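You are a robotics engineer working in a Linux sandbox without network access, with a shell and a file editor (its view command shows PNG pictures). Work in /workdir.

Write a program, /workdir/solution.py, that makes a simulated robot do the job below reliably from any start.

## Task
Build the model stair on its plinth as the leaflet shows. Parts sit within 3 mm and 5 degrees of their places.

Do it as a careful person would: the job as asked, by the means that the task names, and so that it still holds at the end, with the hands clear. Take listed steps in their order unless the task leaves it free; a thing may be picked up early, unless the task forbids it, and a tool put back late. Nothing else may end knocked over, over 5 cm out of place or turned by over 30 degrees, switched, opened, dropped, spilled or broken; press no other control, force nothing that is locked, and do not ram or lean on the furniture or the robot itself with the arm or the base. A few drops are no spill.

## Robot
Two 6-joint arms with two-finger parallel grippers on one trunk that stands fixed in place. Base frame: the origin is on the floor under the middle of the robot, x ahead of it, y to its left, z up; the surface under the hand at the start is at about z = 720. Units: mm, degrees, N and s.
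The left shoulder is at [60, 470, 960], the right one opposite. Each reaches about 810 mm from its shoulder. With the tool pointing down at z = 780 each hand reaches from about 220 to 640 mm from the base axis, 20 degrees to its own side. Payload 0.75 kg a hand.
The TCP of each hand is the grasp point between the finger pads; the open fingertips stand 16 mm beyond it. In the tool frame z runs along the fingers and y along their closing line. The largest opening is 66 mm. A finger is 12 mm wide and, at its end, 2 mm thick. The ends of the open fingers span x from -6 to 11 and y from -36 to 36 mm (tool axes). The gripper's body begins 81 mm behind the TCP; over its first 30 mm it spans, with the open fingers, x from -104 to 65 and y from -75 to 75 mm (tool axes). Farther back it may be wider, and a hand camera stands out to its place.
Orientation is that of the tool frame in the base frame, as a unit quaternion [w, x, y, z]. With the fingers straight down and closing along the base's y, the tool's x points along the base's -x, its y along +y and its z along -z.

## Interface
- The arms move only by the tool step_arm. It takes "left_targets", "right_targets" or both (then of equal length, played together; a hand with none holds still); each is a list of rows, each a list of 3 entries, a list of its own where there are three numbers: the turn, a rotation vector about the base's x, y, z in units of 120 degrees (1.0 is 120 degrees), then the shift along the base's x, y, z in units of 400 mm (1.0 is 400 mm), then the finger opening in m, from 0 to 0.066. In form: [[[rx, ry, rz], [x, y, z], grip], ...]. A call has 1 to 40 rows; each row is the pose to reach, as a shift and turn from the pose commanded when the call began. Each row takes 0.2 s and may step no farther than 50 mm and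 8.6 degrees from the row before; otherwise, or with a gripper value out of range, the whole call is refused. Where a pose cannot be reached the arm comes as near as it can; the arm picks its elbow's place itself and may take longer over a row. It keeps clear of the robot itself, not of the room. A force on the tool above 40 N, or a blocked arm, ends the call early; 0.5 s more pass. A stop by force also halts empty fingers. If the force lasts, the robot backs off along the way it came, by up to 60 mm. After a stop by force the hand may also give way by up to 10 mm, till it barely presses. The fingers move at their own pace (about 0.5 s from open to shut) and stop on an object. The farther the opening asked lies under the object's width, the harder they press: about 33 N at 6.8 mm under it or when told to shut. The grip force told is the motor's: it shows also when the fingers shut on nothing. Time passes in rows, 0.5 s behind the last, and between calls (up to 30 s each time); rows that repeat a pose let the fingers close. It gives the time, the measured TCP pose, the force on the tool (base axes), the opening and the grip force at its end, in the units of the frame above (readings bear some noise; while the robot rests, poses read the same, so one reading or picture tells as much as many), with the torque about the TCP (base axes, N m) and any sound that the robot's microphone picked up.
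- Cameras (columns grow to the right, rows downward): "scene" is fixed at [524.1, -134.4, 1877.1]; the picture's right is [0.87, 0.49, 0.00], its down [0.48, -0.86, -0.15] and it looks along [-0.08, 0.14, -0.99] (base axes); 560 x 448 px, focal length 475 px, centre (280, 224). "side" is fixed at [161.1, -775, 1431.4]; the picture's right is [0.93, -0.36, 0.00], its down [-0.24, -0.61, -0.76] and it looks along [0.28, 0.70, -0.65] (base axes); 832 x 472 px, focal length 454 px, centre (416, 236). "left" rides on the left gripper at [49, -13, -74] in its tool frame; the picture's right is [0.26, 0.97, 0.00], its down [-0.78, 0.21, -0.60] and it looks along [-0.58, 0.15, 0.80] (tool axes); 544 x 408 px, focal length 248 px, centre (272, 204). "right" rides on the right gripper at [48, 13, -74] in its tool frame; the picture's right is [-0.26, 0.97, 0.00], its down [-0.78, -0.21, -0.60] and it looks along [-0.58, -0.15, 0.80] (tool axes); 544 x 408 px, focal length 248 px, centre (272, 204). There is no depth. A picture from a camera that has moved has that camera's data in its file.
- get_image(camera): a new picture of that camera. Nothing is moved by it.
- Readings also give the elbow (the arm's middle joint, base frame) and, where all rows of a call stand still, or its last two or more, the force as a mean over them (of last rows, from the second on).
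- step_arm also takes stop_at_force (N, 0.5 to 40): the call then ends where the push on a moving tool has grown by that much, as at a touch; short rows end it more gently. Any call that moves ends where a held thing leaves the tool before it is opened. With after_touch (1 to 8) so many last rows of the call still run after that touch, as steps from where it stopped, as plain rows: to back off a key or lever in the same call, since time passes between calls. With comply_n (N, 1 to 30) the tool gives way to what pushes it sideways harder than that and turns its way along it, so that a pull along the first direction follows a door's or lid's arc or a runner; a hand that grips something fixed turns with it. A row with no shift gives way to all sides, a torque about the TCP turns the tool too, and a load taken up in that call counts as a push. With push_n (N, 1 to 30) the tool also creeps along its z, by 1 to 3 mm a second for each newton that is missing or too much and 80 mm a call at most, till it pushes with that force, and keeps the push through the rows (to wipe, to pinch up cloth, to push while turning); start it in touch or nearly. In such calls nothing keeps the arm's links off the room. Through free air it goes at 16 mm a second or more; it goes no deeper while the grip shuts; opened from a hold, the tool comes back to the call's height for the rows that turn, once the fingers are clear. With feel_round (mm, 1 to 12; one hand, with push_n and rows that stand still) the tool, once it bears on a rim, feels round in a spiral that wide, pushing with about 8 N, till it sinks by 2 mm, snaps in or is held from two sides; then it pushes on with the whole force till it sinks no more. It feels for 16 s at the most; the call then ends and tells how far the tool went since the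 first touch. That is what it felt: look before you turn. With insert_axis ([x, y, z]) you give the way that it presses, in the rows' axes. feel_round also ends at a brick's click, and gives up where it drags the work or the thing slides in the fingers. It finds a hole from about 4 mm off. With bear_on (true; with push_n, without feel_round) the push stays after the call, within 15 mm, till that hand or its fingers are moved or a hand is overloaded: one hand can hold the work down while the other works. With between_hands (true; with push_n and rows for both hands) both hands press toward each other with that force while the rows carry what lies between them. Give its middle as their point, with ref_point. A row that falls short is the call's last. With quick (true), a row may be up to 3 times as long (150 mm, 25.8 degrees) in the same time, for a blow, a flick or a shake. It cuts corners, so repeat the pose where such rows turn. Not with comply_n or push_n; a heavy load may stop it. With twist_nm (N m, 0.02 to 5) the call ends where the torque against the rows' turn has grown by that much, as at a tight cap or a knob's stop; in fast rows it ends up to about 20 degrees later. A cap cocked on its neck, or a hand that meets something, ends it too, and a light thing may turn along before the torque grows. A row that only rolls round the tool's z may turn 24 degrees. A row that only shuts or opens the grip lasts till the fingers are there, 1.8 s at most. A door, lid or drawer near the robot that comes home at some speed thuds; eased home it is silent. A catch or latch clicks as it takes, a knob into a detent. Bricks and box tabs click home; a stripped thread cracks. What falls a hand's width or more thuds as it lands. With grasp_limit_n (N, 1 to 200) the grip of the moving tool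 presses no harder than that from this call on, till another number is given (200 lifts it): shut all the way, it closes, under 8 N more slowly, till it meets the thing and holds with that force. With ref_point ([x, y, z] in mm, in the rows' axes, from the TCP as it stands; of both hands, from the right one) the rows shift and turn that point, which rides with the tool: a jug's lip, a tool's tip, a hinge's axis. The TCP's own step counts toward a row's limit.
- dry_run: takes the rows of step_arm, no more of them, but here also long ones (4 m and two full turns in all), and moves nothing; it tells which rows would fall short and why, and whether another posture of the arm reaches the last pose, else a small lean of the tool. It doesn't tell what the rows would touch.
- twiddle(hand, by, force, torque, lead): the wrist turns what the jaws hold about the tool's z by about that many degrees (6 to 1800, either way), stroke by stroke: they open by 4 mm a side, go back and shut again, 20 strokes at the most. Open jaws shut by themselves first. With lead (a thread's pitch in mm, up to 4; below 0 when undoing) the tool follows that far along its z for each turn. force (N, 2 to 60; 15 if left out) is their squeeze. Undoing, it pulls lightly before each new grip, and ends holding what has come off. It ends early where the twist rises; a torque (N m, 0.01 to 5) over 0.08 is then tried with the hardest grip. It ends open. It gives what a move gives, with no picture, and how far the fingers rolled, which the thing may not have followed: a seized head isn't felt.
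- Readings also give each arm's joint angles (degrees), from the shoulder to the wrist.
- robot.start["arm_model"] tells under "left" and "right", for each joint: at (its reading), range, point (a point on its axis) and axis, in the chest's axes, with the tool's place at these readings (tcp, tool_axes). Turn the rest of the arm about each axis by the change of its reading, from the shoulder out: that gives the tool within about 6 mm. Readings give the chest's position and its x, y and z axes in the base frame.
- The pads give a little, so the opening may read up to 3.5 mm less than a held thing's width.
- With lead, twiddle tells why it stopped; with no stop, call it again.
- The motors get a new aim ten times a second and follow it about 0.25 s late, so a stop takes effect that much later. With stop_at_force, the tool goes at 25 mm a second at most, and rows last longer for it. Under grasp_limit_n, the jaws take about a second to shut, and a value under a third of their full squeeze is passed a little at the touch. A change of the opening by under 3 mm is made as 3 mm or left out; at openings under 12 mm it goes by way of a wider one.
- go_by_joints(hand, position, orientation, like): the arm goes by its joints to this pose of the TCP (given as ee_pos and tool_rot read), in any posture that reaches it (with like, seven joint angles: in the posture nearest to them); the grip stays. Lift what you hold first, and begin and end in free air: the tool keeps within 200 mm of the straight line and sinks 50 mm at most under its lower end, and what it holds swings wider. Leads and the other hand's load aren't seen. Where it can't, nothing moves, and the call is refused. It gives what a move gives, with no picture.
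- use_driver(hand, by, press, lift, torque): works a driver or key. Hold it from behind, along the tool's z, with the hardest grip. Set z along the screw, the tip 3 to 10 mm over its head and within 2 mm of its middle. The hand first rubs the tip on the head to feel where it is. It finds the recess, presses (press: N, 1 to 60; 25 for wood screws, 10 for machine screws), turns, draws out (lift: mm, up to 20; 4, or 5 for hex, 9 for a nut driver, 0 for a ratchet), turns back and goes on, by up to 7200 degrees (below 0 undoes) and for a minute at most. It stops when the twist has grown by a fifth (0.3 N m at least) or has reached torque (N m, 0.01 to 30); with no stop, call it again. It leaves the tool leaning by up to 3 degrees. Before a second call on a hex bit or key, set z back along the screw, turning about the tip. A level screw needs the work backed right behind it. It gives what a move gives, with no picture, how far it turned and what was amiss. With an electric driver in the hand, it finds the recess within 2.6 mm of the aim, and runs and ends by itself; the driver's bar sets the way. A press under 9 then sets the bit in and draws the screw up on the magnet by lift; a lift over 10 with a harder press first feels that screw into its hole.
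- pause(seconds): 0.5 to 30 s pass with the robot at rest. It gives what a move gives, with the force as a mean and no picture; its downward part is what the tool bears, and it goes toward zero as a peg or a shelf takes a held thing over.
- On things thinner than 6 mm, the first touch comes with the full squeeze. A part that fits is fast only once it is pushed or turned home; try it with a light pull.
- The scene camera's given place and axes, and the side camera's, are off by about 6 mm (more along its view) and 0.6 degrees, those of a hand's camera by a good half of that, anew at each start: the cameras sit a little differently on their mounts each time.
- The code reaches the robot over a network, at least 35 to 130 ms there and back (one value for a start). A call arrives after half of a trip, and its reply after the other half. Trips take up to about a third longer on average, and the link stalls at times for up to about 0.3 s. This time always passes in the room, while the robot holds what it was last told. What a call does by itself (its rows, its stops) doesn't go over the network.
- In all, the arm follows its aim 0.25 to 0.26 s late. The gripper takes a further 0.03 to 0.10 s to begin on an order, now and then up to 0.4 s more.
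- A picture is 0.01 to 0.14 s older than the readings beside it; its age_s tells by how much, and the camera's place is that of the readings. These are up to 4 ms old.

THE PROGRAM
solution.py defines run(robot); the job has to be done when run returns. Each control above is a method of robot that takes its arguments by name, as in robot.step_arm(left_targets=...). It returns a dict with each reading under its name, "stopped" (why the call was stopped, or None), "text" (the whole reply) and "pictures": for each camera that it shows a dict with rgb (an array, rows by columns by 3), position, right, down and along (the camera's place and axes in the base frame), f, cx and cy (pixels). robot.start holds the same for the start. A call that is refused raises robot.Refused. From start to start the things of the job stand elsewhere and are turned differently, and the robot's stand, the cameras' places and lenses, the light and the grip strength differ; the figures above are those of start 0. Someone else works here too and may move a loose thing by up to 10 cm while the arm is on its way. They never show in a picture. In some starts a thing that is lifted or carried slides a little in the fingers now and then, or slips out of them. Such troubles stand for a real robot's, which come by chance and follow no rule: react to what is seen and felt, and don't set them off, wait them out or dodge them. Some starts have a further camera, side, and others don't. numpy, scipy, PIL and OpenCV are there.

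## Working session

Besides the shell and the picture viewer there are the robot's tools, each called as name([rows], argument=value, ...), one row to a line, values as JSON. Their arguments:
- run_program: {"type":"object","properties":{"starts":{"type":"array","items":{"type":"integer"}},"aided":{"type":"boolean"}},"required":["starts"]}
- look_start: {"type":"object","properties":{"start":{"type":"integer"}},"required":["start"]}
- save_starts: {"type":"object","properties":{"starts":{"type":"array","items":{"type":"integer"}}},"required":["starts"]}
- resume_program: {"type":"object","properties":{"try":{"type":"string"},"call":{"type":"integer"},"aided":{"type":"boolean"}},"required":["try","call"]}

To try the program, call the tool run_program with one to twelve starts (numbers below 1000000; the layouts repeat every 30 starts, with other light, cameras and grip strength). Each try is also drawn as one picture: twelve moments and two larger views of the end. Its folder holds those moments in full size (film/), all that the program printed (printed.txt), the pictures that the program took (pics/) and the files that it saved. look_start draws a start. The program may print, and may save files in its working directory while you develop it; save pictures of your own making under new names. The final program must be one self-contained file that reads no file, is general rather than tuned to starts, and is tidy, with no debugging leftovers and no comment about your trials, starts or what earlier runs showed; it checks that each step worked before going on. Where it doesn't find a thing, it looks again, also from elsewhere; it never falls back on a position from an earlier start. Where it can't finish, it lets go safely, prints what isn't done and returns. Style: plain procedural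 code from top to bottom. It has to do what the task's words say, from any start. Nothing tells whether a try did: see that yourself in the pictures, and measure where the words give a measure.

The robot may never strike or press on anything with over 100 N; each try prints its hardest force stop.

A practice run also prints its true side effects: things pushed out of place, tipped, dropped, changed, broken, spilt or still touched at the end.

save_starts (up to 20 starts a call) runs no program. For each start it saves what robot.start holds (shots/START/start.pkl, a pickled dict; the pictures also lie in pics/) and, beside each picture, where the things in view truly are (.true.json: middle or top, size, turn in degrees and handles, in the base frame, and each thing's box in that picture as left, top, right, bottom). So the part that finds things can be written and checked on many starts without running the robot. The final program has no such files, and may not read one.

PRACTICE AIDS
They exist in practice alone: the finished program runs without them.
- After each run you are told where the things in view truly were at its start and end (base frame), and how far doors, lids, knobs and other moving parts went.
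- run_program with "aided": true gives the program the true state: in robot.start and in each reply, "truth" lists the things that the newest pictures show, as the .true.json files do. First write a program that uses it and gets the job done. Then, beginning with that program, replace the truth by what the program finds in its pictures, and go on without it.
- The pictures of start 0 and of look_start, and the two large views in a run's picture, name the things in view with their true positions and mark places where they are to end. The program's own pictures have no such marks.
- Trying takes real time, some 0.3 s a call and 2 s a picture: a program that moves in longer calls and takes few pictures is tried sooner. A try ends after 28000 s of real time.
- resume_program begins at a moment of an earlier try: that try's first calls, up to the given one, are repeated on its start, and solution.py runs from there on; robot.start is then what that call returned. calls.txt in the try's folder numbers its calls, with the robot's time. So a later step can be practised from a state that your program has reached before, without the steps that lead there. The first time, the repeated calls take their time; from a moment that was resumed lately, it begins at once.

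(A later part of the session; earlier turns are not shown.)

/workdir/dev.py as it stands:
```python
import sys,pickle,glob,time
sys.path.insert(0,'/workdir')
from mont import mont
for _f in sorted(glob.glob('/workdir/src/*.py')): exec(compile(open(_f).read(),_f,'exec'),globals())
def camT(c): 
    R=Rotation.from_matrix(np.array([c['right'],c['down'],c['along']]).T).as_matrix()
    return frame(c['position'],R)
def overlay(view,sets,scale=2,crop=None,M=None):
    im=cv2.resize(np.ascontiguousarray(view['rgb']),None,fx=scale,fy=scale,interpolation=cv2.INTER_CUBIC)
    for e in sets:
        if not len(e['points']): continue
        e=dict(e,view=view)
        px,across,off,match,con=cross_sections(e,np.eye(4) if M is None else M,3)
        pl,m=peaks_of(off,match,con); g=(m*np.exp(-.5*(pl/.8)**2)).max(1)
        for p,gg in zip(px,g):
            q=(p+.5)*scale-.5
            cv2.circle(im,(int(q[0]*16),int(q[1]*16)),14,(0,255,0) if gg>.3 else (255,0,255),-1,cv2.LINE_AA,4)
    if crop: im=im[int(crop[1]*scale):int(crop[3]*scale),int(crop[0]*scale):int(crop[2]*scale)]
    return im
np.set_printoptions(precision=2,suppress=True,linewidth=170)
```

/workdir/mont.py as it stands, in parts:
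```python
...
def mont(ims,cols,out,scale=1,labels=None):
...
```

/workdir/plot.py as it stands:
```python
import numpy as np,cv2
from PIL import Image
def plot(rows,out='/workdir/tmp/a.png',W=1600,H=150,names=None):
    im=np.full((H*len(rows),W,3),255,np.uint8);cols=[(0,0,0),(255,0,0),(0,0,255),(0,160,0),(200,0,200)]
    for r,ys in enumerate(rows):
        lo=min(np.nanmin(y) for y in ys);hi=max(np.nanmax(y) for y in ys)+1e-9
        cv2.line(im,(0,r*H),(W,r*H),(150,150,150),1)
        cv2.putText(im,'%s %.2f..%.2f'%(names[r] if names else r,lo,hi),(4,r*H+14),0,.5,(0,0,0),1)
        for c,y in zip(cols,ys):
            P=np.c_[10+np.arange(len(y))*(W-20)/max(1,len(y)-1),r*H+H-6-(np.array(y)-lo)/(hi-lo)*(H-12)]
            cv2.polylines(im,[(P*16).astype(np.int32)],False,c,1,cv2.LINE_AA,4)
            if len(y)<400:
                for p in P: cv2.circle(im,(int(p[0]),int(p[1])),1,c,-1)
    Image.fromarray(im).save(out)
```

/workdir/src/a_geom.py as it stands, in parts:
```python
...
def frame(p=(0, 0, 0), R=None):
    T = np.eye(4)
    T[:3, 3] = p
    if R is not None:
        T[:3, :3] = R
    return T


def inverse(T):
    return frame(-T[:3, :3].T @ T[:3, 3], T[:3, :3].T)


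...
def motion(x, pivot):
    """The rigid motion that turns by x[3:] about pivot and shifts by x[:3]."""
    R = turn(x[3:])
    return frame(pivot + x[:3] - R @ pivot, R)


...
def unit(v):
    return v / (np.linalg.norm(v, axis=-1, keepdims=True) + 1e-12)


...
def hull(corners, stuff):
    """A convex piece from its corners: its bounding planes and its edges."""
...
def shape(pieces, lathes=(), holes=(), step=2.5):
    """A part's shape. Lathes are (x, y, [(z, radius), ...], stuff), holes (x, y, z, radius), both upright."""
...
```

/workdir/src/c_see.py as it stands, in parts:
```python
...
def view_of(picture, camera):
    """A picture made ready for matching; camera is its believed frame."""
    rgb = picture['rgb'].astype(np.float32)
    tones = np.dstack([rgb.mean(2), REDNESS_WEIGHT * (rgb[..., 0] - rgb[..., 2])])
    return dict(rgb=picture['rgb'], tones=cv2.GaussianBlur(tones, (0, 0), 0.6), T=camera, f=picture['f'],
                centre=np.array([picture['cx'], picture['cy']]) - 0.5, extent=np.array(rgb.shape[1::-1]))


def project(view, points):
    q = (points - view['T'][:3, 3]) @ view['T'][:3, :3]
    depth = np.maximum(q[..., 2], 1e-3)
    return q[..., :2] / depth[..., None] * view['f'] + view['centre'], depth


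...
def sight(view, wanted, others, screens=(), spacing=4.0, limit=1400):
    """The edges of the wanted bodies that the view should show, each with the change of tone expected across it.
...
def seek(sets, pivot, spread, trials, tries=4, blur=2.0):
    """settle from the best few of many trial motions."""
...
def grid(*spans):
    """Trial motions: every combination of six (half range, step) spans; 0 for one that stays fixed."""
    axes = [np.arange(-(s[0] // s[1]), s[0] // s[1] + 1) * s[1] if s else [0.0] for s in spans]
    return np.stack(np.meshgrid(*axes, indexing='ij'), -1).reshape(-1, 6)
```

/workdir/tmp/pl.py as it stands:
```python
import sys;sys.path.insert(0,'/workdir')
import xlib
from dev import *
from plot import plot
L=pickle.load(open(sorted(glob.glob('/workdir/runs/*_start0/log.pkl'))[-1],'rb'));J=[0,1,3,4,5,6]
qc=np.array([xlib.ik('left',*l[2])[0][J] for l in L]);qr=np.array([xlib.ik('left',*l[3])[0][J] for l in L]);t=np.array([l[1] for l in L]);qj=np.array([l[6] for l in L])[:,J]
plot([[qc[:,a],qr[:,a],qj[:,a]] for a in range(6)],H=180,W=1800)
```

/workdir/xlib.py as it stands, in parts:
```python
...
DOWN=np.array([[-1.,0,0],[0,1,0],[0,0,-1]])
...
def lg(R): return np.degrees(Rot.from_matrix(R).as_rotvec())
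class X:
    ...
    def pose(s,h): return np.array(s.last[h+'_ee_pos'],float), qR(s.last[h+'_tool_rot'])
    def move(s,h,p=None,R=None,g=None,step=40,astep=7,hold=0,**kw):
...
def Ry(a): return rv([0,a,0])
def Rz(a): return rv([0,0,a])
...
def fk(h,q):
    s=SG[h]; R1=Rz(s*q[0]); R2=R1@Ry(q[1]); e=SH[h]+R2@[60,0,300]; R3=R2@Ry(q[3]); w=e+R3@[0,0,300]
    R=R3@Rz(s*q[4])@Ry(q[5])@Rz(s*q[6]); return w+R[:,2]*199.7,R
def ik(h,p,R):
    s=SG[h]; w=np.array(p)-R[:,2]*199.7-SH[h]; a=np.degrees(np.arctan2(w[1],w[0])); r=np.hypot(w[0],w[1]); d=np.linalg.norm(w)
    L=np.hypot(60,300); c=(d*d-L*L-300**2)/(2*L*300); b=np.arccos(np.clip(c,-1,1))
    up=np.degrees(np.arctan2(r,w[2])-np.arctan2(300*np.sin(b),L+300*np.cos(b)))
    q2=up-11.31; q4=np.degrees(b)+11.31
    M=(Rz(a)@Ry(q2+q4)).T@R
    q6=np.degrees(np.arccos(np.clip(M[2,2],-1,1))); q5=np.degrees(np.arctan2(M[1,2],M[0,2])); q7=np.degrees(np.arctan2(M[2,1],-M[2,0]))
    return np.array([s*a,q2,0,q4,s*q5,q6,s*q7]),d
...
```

View /workdir/tmp/a.png

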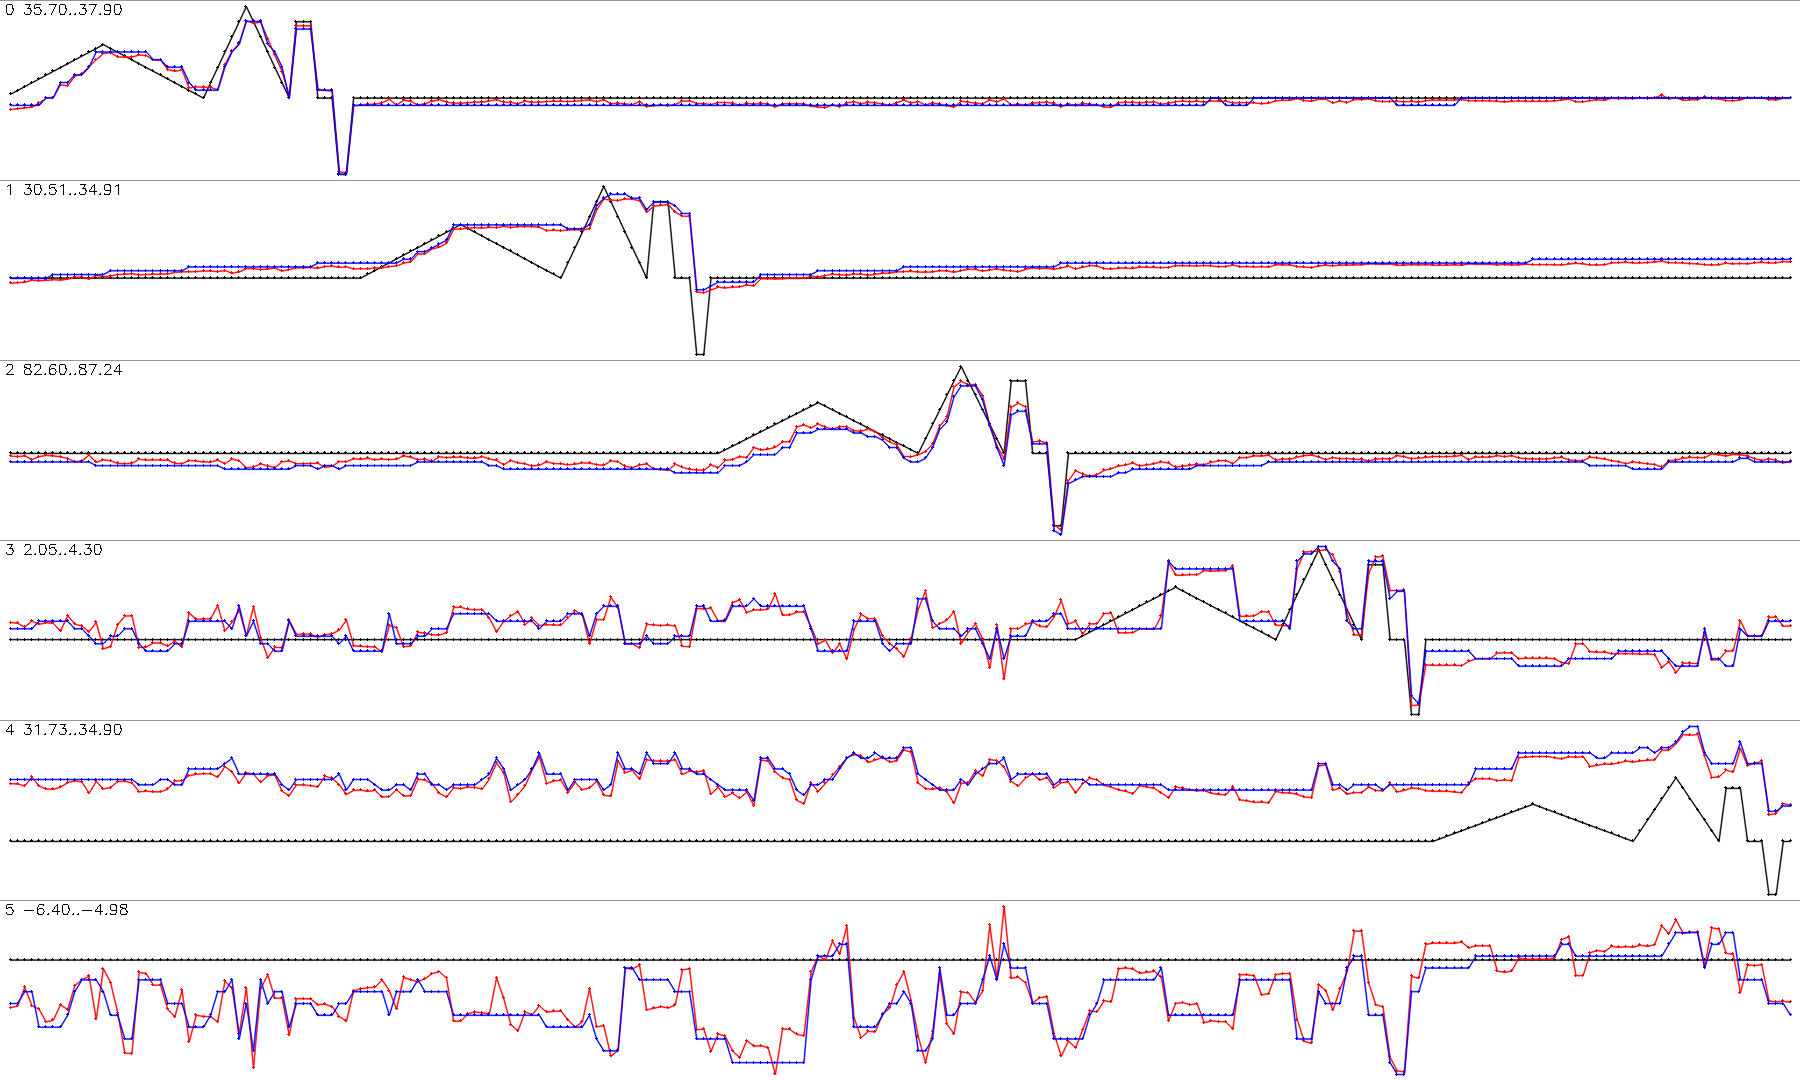

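```bash
cd /workdir; cat > solution.py <<'E'
import sys,os,time
sys.path.insert(0,'/workdir')
from xlib import *
def run(robot):
    x=X(robot); x.f=open('x.txt','w'); h='left'; log=[]
    x.cmd[h]=(x.cmd[h][0],DOWN)
    x.move('right',[300,-300,1000],DOWN)
    R=Rz(-40)@Ry(-30)@DOWN; p=np.array([520,120,870.])
    def rec(tag): log.append((tag,x.last['clock'],x.cmd[h],x.pose(h),x.last[h+'_ft_force'],x.last[h+'_torque'],x.last[h+'_joint angles'],x.last[h+'_elbow'],x.last['text']))
    def rows(qs,**k):
        p0,R0=x.cmd[h]; rr=[]
        for q in qs:
            p,R=fk(h,q); rr.append([list(lg(R@R0.T)/120),list((p-p0)/400),.066])
        x.last=robot.step_arm(left_targets=rr,**k); x.cmd[h]=(p,R)
    x.move(h,p+[0,0,100],R); x.move(h,p,R); x.last=robot.pause(seconds=20)
    q=ik(h,p,R)[0]; e=np.eye(7)
    for kw in ({},dict(comply_n=30),dict(stop_at_force=40),dict(quick=True),'out','joints'):
        for j,d in [(5,.06)]*14+[(5,-.06)]*14+[(0,.15)]*6+[(0,-.15)]*6:
            q=q+e[j]*d
            if kw=='joints':
                p,R=fk(h,q); w=Rot.from_matrix(R).as_quat(); x.last=robot.go_by_joints(hand=h,position=list(p),orientation=[w[3],*w[:3]],like=list(q)); x.cmd[h]=(p,R)
            elif kw=='out': rows([q+e[6]*3,q])
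            else: rows([q],**kw)
            rec(j)
        print(kw,x.last['clock'],x.last['text'][:200].split('left_ee')[0])
    pickle.dump(log,open('log.pkl','wb'))
E
```

```text
(no output)
```

run_program(starts=[0])

```text
start 0: the program ran to its end; ended at 238 s after 244 calls; force stops 0; side effects: none; picture: runs/012_start0/film.png
truly, at the start (base frame, mm): plain string middle [515.0, -260.0, 790.0], turned -90.0 degrees; bored string middle [575.0, -260.0, 790.0], turned -90.0 degrees; riser middle [515.0, 372.0, 739.0], turned -90.0 degrees; tread middle [340.0, 444.0, 732.0], turned -86.0 degrees; spindle middle [405.0, -185.0, 786.0], turned -90.0 degrees; riser middle [515.0, 334.0, 739.0], turned -90.0 degrees; tread middle [345.0, 366.0, 732.0], turned -84.0 degrees; spindle middle [405.0, -225.0, 786.0], turned -90.0 degrees; riser middle [515.0, 296.0, 739.0], turned -90.0 degrees; tread middle [350.0, 278.0, 732.0], turned -103.0 degrees; spindle middle [405.0, -265.0, 786.0], turned -90.0 degrees; riser middle [515.0, 258.0, 739.0], turned -90.0 degrees; tread middle [352.0, 190.0, 732.0], turned -90.0 degrees; spindle middle [405.0, -305.0, 786.0], turned -90.0 degrees; handrail middle [357.0, -18.0, 728.0], turned -74.0 degrees; short newel post middle [357.0, -380.0, 804.0], turned -90.0 degrees
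truly, at the end (base frame, mm): plain string middle [515.0, -260.0, 790.0], turned -90.0 degrees; bored string middle [575.0, -260.0, 790.0], turned -90.0 degrees; riser middle [515.0, 372.0, 739.0], turned -90.0 degrees; tread middle [340.0, 444.0, 732.0], turned -86.0 degrees; spindle middle [405.0, -185.0, 786.0], turned -90.0 degrees; riser middle [515.0, 334.0, 739.0], turned -90.0 degrees; tread middle [345.0, 366.0, 732.0], turned -84.0 degrees; spindle middle [405.0, -225.0, 786.0], turned -90.0 degrees; riser middle [515.0, 296.0, 739.0], turned -90.0 degrees; tread middle [350.0, 278.0, 732.0], turned -103.0 degrees; spindle middle [405.0, -265.0, 786.0], turned -90.0 degrees; riser middle [515.0, 258.0, 739.0], turned -90.0 degrees; tread middle [352.0, 190.0, 732.0], turned -90.0 degrees; spindle middle [405.0, -305.0, 786.0], turned -90.0 degrees; handrail middle [357.0, -18.0, 728.0], turned -74.0 degrees; short newel post middle [357.0, -380.0, 804.0], turned -90.0 degrees
{} 60.0 clock: 60.0

{'comply_n': 30} 93.8 clock: 93.8

{'stop_at_force': 40} 127.8 clock: 127.8

{'quick': True} 161.5 clock: 161.5

out 203.7 clock: 203.7

joints 237.6 clock: 237.6
```

```bash
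cd /workdir; python3 tmp/pl.py
```

```text
(no output)
```

View /workdir/tmp/a.png

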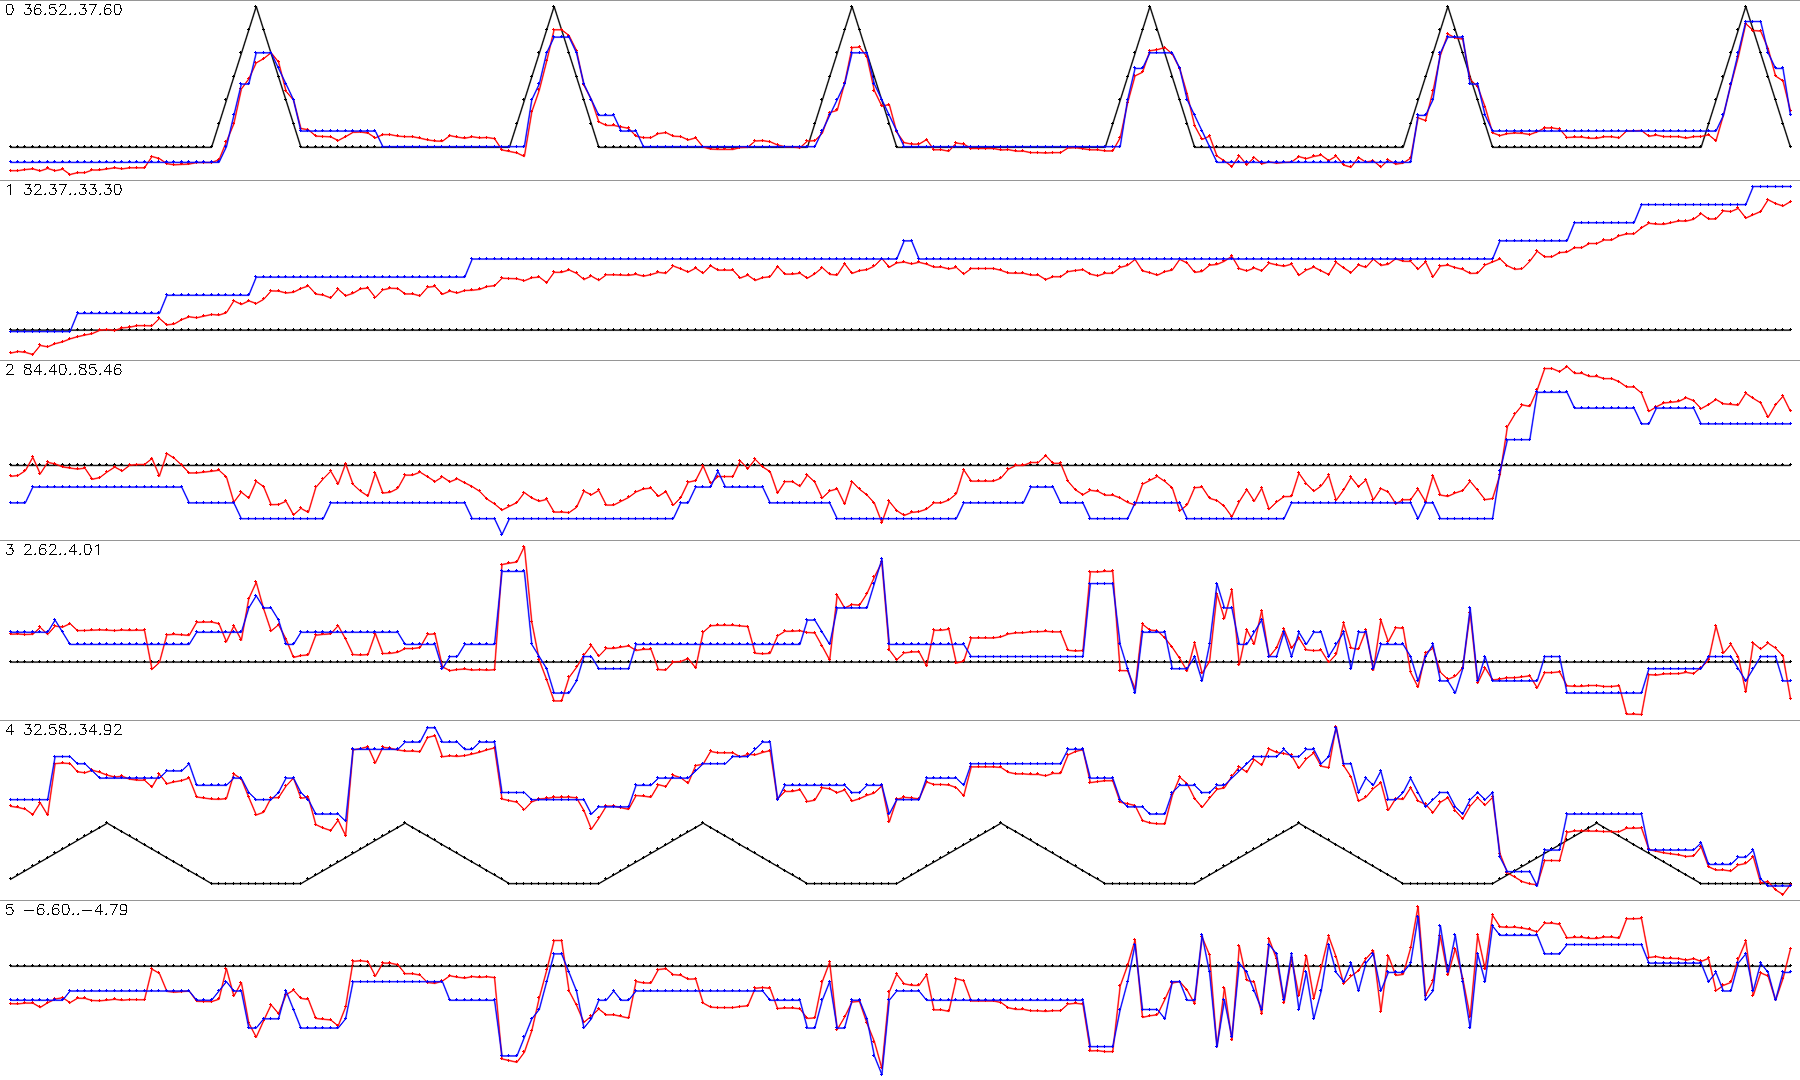

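```bash
cd /workdir; cat > tmp/fg.py <<'E'
import sys;sys.path.insert(0,'/workdir')
from ba import *
import ba as BA, xlib
F0=dict(xa=-1.5,xb=8.5,v0=.8,z1=-31,xa1=-16,xb1=23,vi1=9,vo1=22,zk=-42,xk=33,zk2=-49,xk2=33,vok=27,z2=-57,xa2=-24,xb2=25,vi2=13,vo2=28,xa3=-17,xb3=20)
def finger(g,s):
    def lin(z,a,b,za,zb): return a+(b-a)*(z-za)/(zb-za)
    vi=lambda z: g['vi1']*(16-z)/(16-g['z1']); xa=lambda z: lin(z,g['xa'],g['xa1'],16,g['z1'])
    def st(z,x0,x1,v0,v1): return [(x,s*v,z) for x in (x0,x1) for v in (v0,v1)]
    a=st(16,g['xa'],g['xb'],0,g['v0']);b=st(g['z1'],g['xa1'],g['xb1'],g['vi1'],g['vo1'])
    c=st(g['zk'],xa(g['zk']),g['xk'],vi(g['zk']),g['vok']);d=st(g['zk2'],xa(g['zk2']),g['xk2'],vi(g['zk2']),g['vo2']);e=st(g['z2'],g['xa2'],g['xb2'],g['vi2'],g['vo2'])
    f=st(g['z2'],g['xa3'],g['xb3'],g['vi2'],g['vo2'])+st(-81,g['xa3'],g['xb3'],g['vi2'],g['vo2'])
    return shape([hull(a+b,BLACK),hull(b+c+d+e,BLACK),hull(f,BLACK)],step=1.5)
def toolT(rd,h): return frame(rd[h+'_ee_pos'],xlib.qR(rd[h+'_tool_rot']))
def wire(v,bodies,sc=2):
    im=cv2.resize((255*(v['rgb']/255.)**.6).astype(np.uint8),None,fx=sc,fy=sc,interpolation=cv2.INTER_CUBIC)
    e=sight(v,bodies,[],spacing=1.5,limit=5000)
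    for p in project(v,e['points'])[0]: cv2.circle(im,tuple((((p+.5)*sc-.5)*16).astype(int)),12,(0,255,0),-1,cv2.LINE_AA,4)
    return im
views=[]
for run in ('007_start29','007_start19'):
    L=pickle.load(open(f'runs/{run}/log.pkl','rb'))
    for i in (0,1,2,3,6,7,8,9):
        h=L[i][1];o=L[i][2];p=o['pictures'][h];rd=o['reading'];T=inverse(toolT(rd,h))@camT(p)
        views.append(dict(view=view_of(p,T),T0=T,w=rd[h+'_width'],mask=np.zeros((408,544),bool),h=h,own=True))
L=pickle.load(open('runs/008_start0/log.pkl','rb'))
for i in (21,23,25,27,33,22,24,26,28):
    o=L[i][2];p=o['pictures']['right'];rd=o['reading'];T=inverse(toolT(rd,'left'))@camT(p)
    m=np.zeros((408,544),bool);m[:,:190]=True;m[:,365:]=True
    views.append(dict(view=view_of(p,T),T0=T,w=rd['left_width'],mask=m,own=False))
FB={'p':lambda g:finger(g,1),'m':lambda g:finger(g,-1)}
lay=lambda g,V:[('p',frame((0,V['w']/2,0)),None),('m',frame((0,-V['w']/2,0)),None)]
def bodies(g,V): return [(FB[k](g),T) for k,T,_ in lay(g,V)]
if __name__=='__main__':
    g=F0
    for V in views:
        if V['own']: continue
        v=V['view'];B=bodies(g,V);e=sight(v,B,[]);piv=np.array([0,0,-30.])
        x,c,m=seek([e],piv,np.diag([15,15,15,3,3,3.])**2,grid((21,3),(21,3),(21,3),0,0,0));v['T']=inverse(motion(x,piv))@v['T'];V['T0']=v['T'];print(x,m.mean())
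    pickle.dump(views,open('tmp/fg0.pkl','wb'))
    ims=[wire(views[i]['view'],bodies(g,views[i]),1.2) for i in (0,2,4)]+[wire(views[i]['view'],bodies(g,views[i]),2.4)[200:690,340:990] for i in (16,18,19)]
    mont(ims,3,'tmp/a.png')
E
OMP_NUM_THREADS=1 python3 tmp/fg.py
```

```text
[-4.13  5.54  6.05  3.51  4.59  2.5 ] 0.638073857174022
[-10.63   8.02   8.61  -2.24  -1.85  -2.  ] 0.31761650805594266
[-9.88 -0.93  4.06 -1.11  2.26 -2.78] 0.2769167340909947
[-5.54 -3.82  6.15  2.34  1.    2.27] 0.3469761359850134
[-5.38  3.28  6.82 -1.64 -5.21  1.41] 0.3449094011127817
[-3.44 -1.22  5.63  1.08  3.4   0.91] 0.3797617231517093
[ 19.25 -13.94 -11.32  -0.04  -1.07   1.15] 0.34476220916465317
[-2.95  0.15  7.25  0.7   2.96 -0.14] 0.3403361300804715
[ 14.75  23.08 -15.43  -1.31   3.75  -3.18] 0.33717374458194976
```

View /workdir/tmp/a.png

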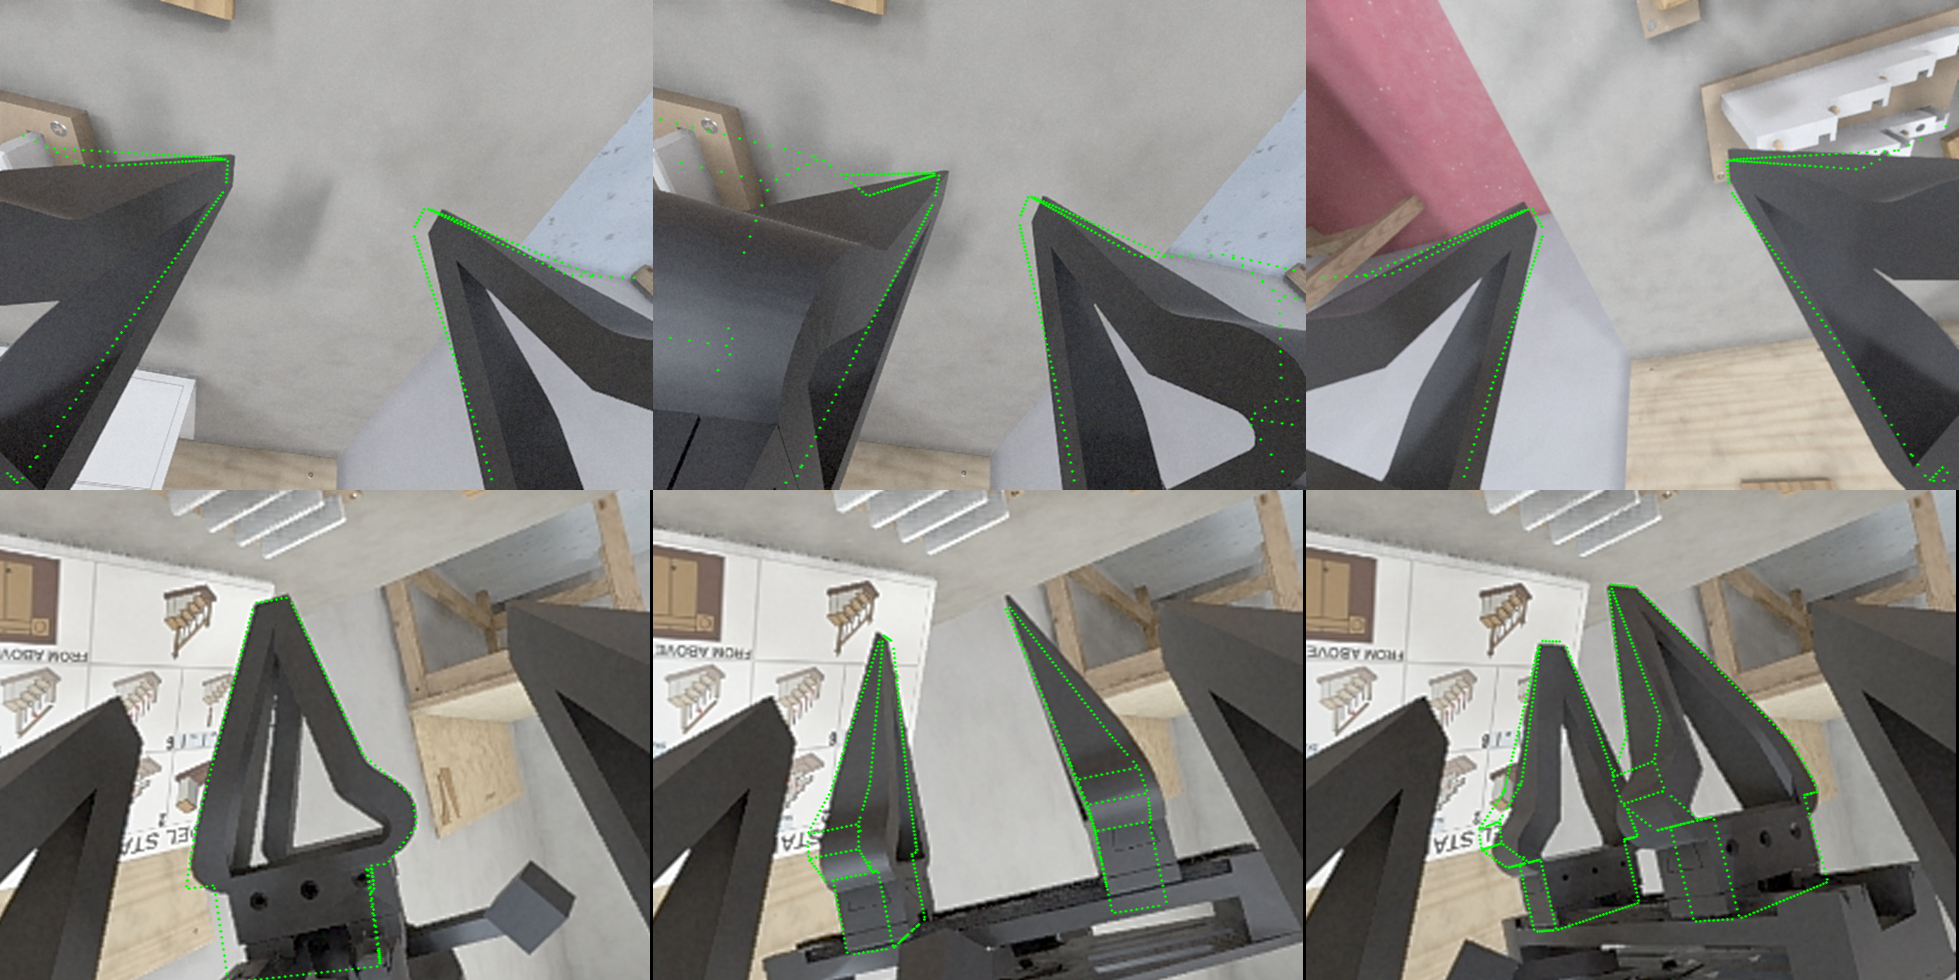

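```bash
cd /workdir; cat > tmp/fg2.py <<'E'
import sys;sys.path.insert(0,'/workdir');sys.path.insert(0,'/workdir/tmp')
from fg import *
from scipy.optimize import least_squares
views=pickle.load(open('tmp/fg0.pkl','rb'))
views=[V for i,V in enumerate(views) if i not in (21,22,23,24)]
F1=dict(xa=-1.5,xb=8.5,v0=.8,z1=-31,xa1=-16,xb1=23,vi1=9,vo1=22,zk=-39,xk=31,vok=25,zk2=-48,xk2=32,z2=-57,xb2=24,vi2=13,vo2=28,zo=-47,xa3=-17,xb3=20,vo3=28)
def pcs(g):
    vi=lambda z: g['vi1']*(16-z)/(16-g['z1']); xa=lambda z: g['xa']+(g['xa1']-g['xa'])*(16-z)/(16-g['z1'])
    def st(z,x0,x1,v0,v1): return [(x,v,z) for x in (x0,x1) for v in (v0,v1)]
    a=st(16,g['xa'],g['xb'],0,g['v0']);b=st(g['z1'],g['xa1'],g['xb1'],g['vi1'],g['vo1'])
    c=st(g['zk'],xa(g['zk']),g['xk'],vi(g['zk']),g['vok']);d=st(g['zk2'],xa(g['zk2']),g['xk2'],vi(g['zk2']),g['vo2']);e=st(g['z2'],xa(g['z2']+3),g['xb2'],g['vi2'],g['vo2'])
    f=st(g['z2'],g['xa3'],g['xb3'],g['vi2'],g['vo3'])+st(-81,g['xa3'],g['xb3'],g['vi2'],g['vo3'])
    return [np.array(p) for p in (a+b,b+c+d+e,f)]
def sd(v,T,P,w,pts,own):
    best=np.full(len(pts),1e3);v=dict(v,T=T)
    for s in (1,-1):
        for p in P[:2 if own else 3]:
            px=project(v,p*[1,s,1]+[0,s*w/2,0])[0];H=px[cv2.convexHull(px.astype(np.float32),returnPoints=False)[:,0]]
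            e=unit(np.roll(H,-1,0)-H);n=np.c_[e[:,1],-e[:,0]]
            best=np.minimum(best,(pts@n.T-(H*n).sum(1)).max(1))
    return best
for V in views:
    v=V['view'];gray=cv2.GaussianBlur(v['rgb'].astype(np.float32).max(2),(0,0),.7)
    lo=cv2.erode(gray,np.ones((5,5)));hi=cv2.dilate(gray,np.ones((5,5)))
    gx,gy=cv2.Sobel(gray,-1,1,0)/8,cv2.Sobel(gray,-1,0,1)/8;gm=np.hypot(gx,gy)+1e-6;d=((lo+hi)/2-gray)/gm
    ys,xs=np.nonzero((lo<62)&(hi>lo+55)&(np.abs(d)<.5)&~V['mask'])
    pts=np.c_[xs+(d*gx/gm)[ys,xs],ys+(d*gy/gm)[ys,xs]]
    r=sd(v,v['T'],pcs(F1),V['w'],pts,V['own']);k=np.abs(r)<(40 if V['own'] else 5)
    if not V['own']: k&=pts[:,1]<project(v,np.array([0,0,-62.]))[0][1]
    V['pts']=pts[k][::2 if V['own'] else 1]
grp=[i//4 for i in range(16)]+list(range(4,4+len(views)-16));names=list(F1)
Tg={g:views[grp.index(g)]['view']['T'] for g in set(grp)}
for g in range(4): Tg[g]=motion(np.mean([gap(V['view']['T'],Tg[g]) for V,k in zip(views,grp) if k==g],0),Tg[g][:3,3])@Tg[g]
def res(x,sc):
    g=dict(zip(names,x));P=pcs(g);r=[]
    for V,k in zip(views,grp):
        p=x[len(names)+6*k:][:6];T=motion(p,Tg[k][:3,3] if V['own'] else np.array([0,0,-30.]))@Tg[k];V['Tf']=T
        e=sd(V['view'],T,P,V['w'],V['pts'],V['own'])/sc;r.append(e/np.sqrt(1+e*e)*sc)
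    pr=[(x[:len(names)]-list(F1.values()))/5*sc,[(g['xa']+g['xb']-6.8)*3]]+[x[len(names)+6*k:][:6]/([3,3,3,.4,.4,.4] if k<4 else [20]*6)*sc*3 for k in range(len(Tg))]
    return np.concatenate(r+pr)
x=np.r_[list(F1.values()),np.zeros(6*len(Tg))]
for sc in (10,4,2,1):
    for it in range(5):
        r=res(x,sc);Jm=np.array([(res(x+.02*e,sc)-r)/.02 for e in np.eye(len(x))]).T
        x=x-np.linalg.solve(Jm.T@Jm+.3*np.eye(len(x)),Jm.T@r)*.8
    print(sc,np.mean(np.abs(r)<.7*min(sc,1)))
res(x,1);g=dict(zip(names,x.round(1)));print({k:float(v) for k,v in g.items()});print(x[len(names):].reshape(-1,6))
for k in range(4): print(views[4*k]['Tf'])
pickle.dump((g,views),open('tmp/fg2.pkl','wb'))
def bod(V): return [(shape([hull(p*[1,s,1],BLACK) for p in pcs(g)],step=1.5),frame((0,s*V['w']/2,0))) for s in (1,-1)]
for V in views: V['view']['T']=V['Tf']
mont([wire(views[i]['view'],bod(views[i]),1.2) for i in (0,3,6)]+[wire(views[i]['view'],bod(views[i]),2.4)[200:690,340:990] for i in (16,18,19)],3,'tmp/a.png')
E
time OMP_NUM_THREADS=1 python3 tmp/fg2.py
```

```text
10 0.2576881001580163
4 0.49884526558891457
2 0.7130181110976055
1 0.7348972894129087
{'xa': -0.2, 'xb': 9.9, 'v0': 1.9, 'z1': -33.3, 'xa1': -18.1, 'xb1': 19.5, 'vi1': 5.1, 'vo1': 24.1, 'zk': -50.4, 'xk': 32.1, 'vok': 21.3, 'zk2': -52.3, 'xk2': 27.8, 'z2': -56.9, 'xb2': 25.7, 'vi2': 8.5, 'vo2': 29.5, 'zo': -47.0, 'xa3': -19.2, 'xb3': 21.7, 'vo3': 27.5}
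[[-1.83 -2.78  4.84  0.32 -0.08 -0.38]
 [-2.5   0.33  2.72  0.03 -0.07  0.25]
 [ 8.51  1.18 -2.77 -0.1  -0.05  0.1 ]
 [ 1.01 -0.41 -3.57  0.22 -0.33  0.24]
 [-2.13  0.99  0.43  0.39  3.21  1.71]
 [-3.83  2.2   3.04 -1.34  0.52 -1.2 ]
 [-9.29 -2.1   2.79 -1.6   2.17 -2.72]
 [ 0.62  1.22  0.07 -0.18  1.59  0.03]
 [ 0.98 -0.08  1.53 -1.82 -3.87  2.26]]
[[  0.26  -0.77  -0.58  46.53]
 [  0.97   0.21   0.15 -15.14]
 [  0.01  -0.59   0.8  -68.39]
 [  0.     0.     0.     1.  ]]
[[ -0.26  -0.78  -0.58  46.08]
 [  0.97  -0.21  -0.16  13.77]
 [  0.    -0.6    0.8  -71.09]
 [  0.     0.     0.     1.  ]]
[[  0.25  -0.78  -0.58  57.13]
 [  0.97   0.2    0.15 -12.12]
 [ -0.    -0.6    0.8  -75.77]
 [  0.     0.     0.     1.  ]]
[[ -0.26  -0.77  -0.58  49.29]
 [  0.97  -0.21  -0.16  11.99]
 [  0.    -0.6    0.8  -77.47]
 [  0.     0.     0.     1.  ]]
real	0m10.371s
user	0m10.108s
sys	0m0.236s
```

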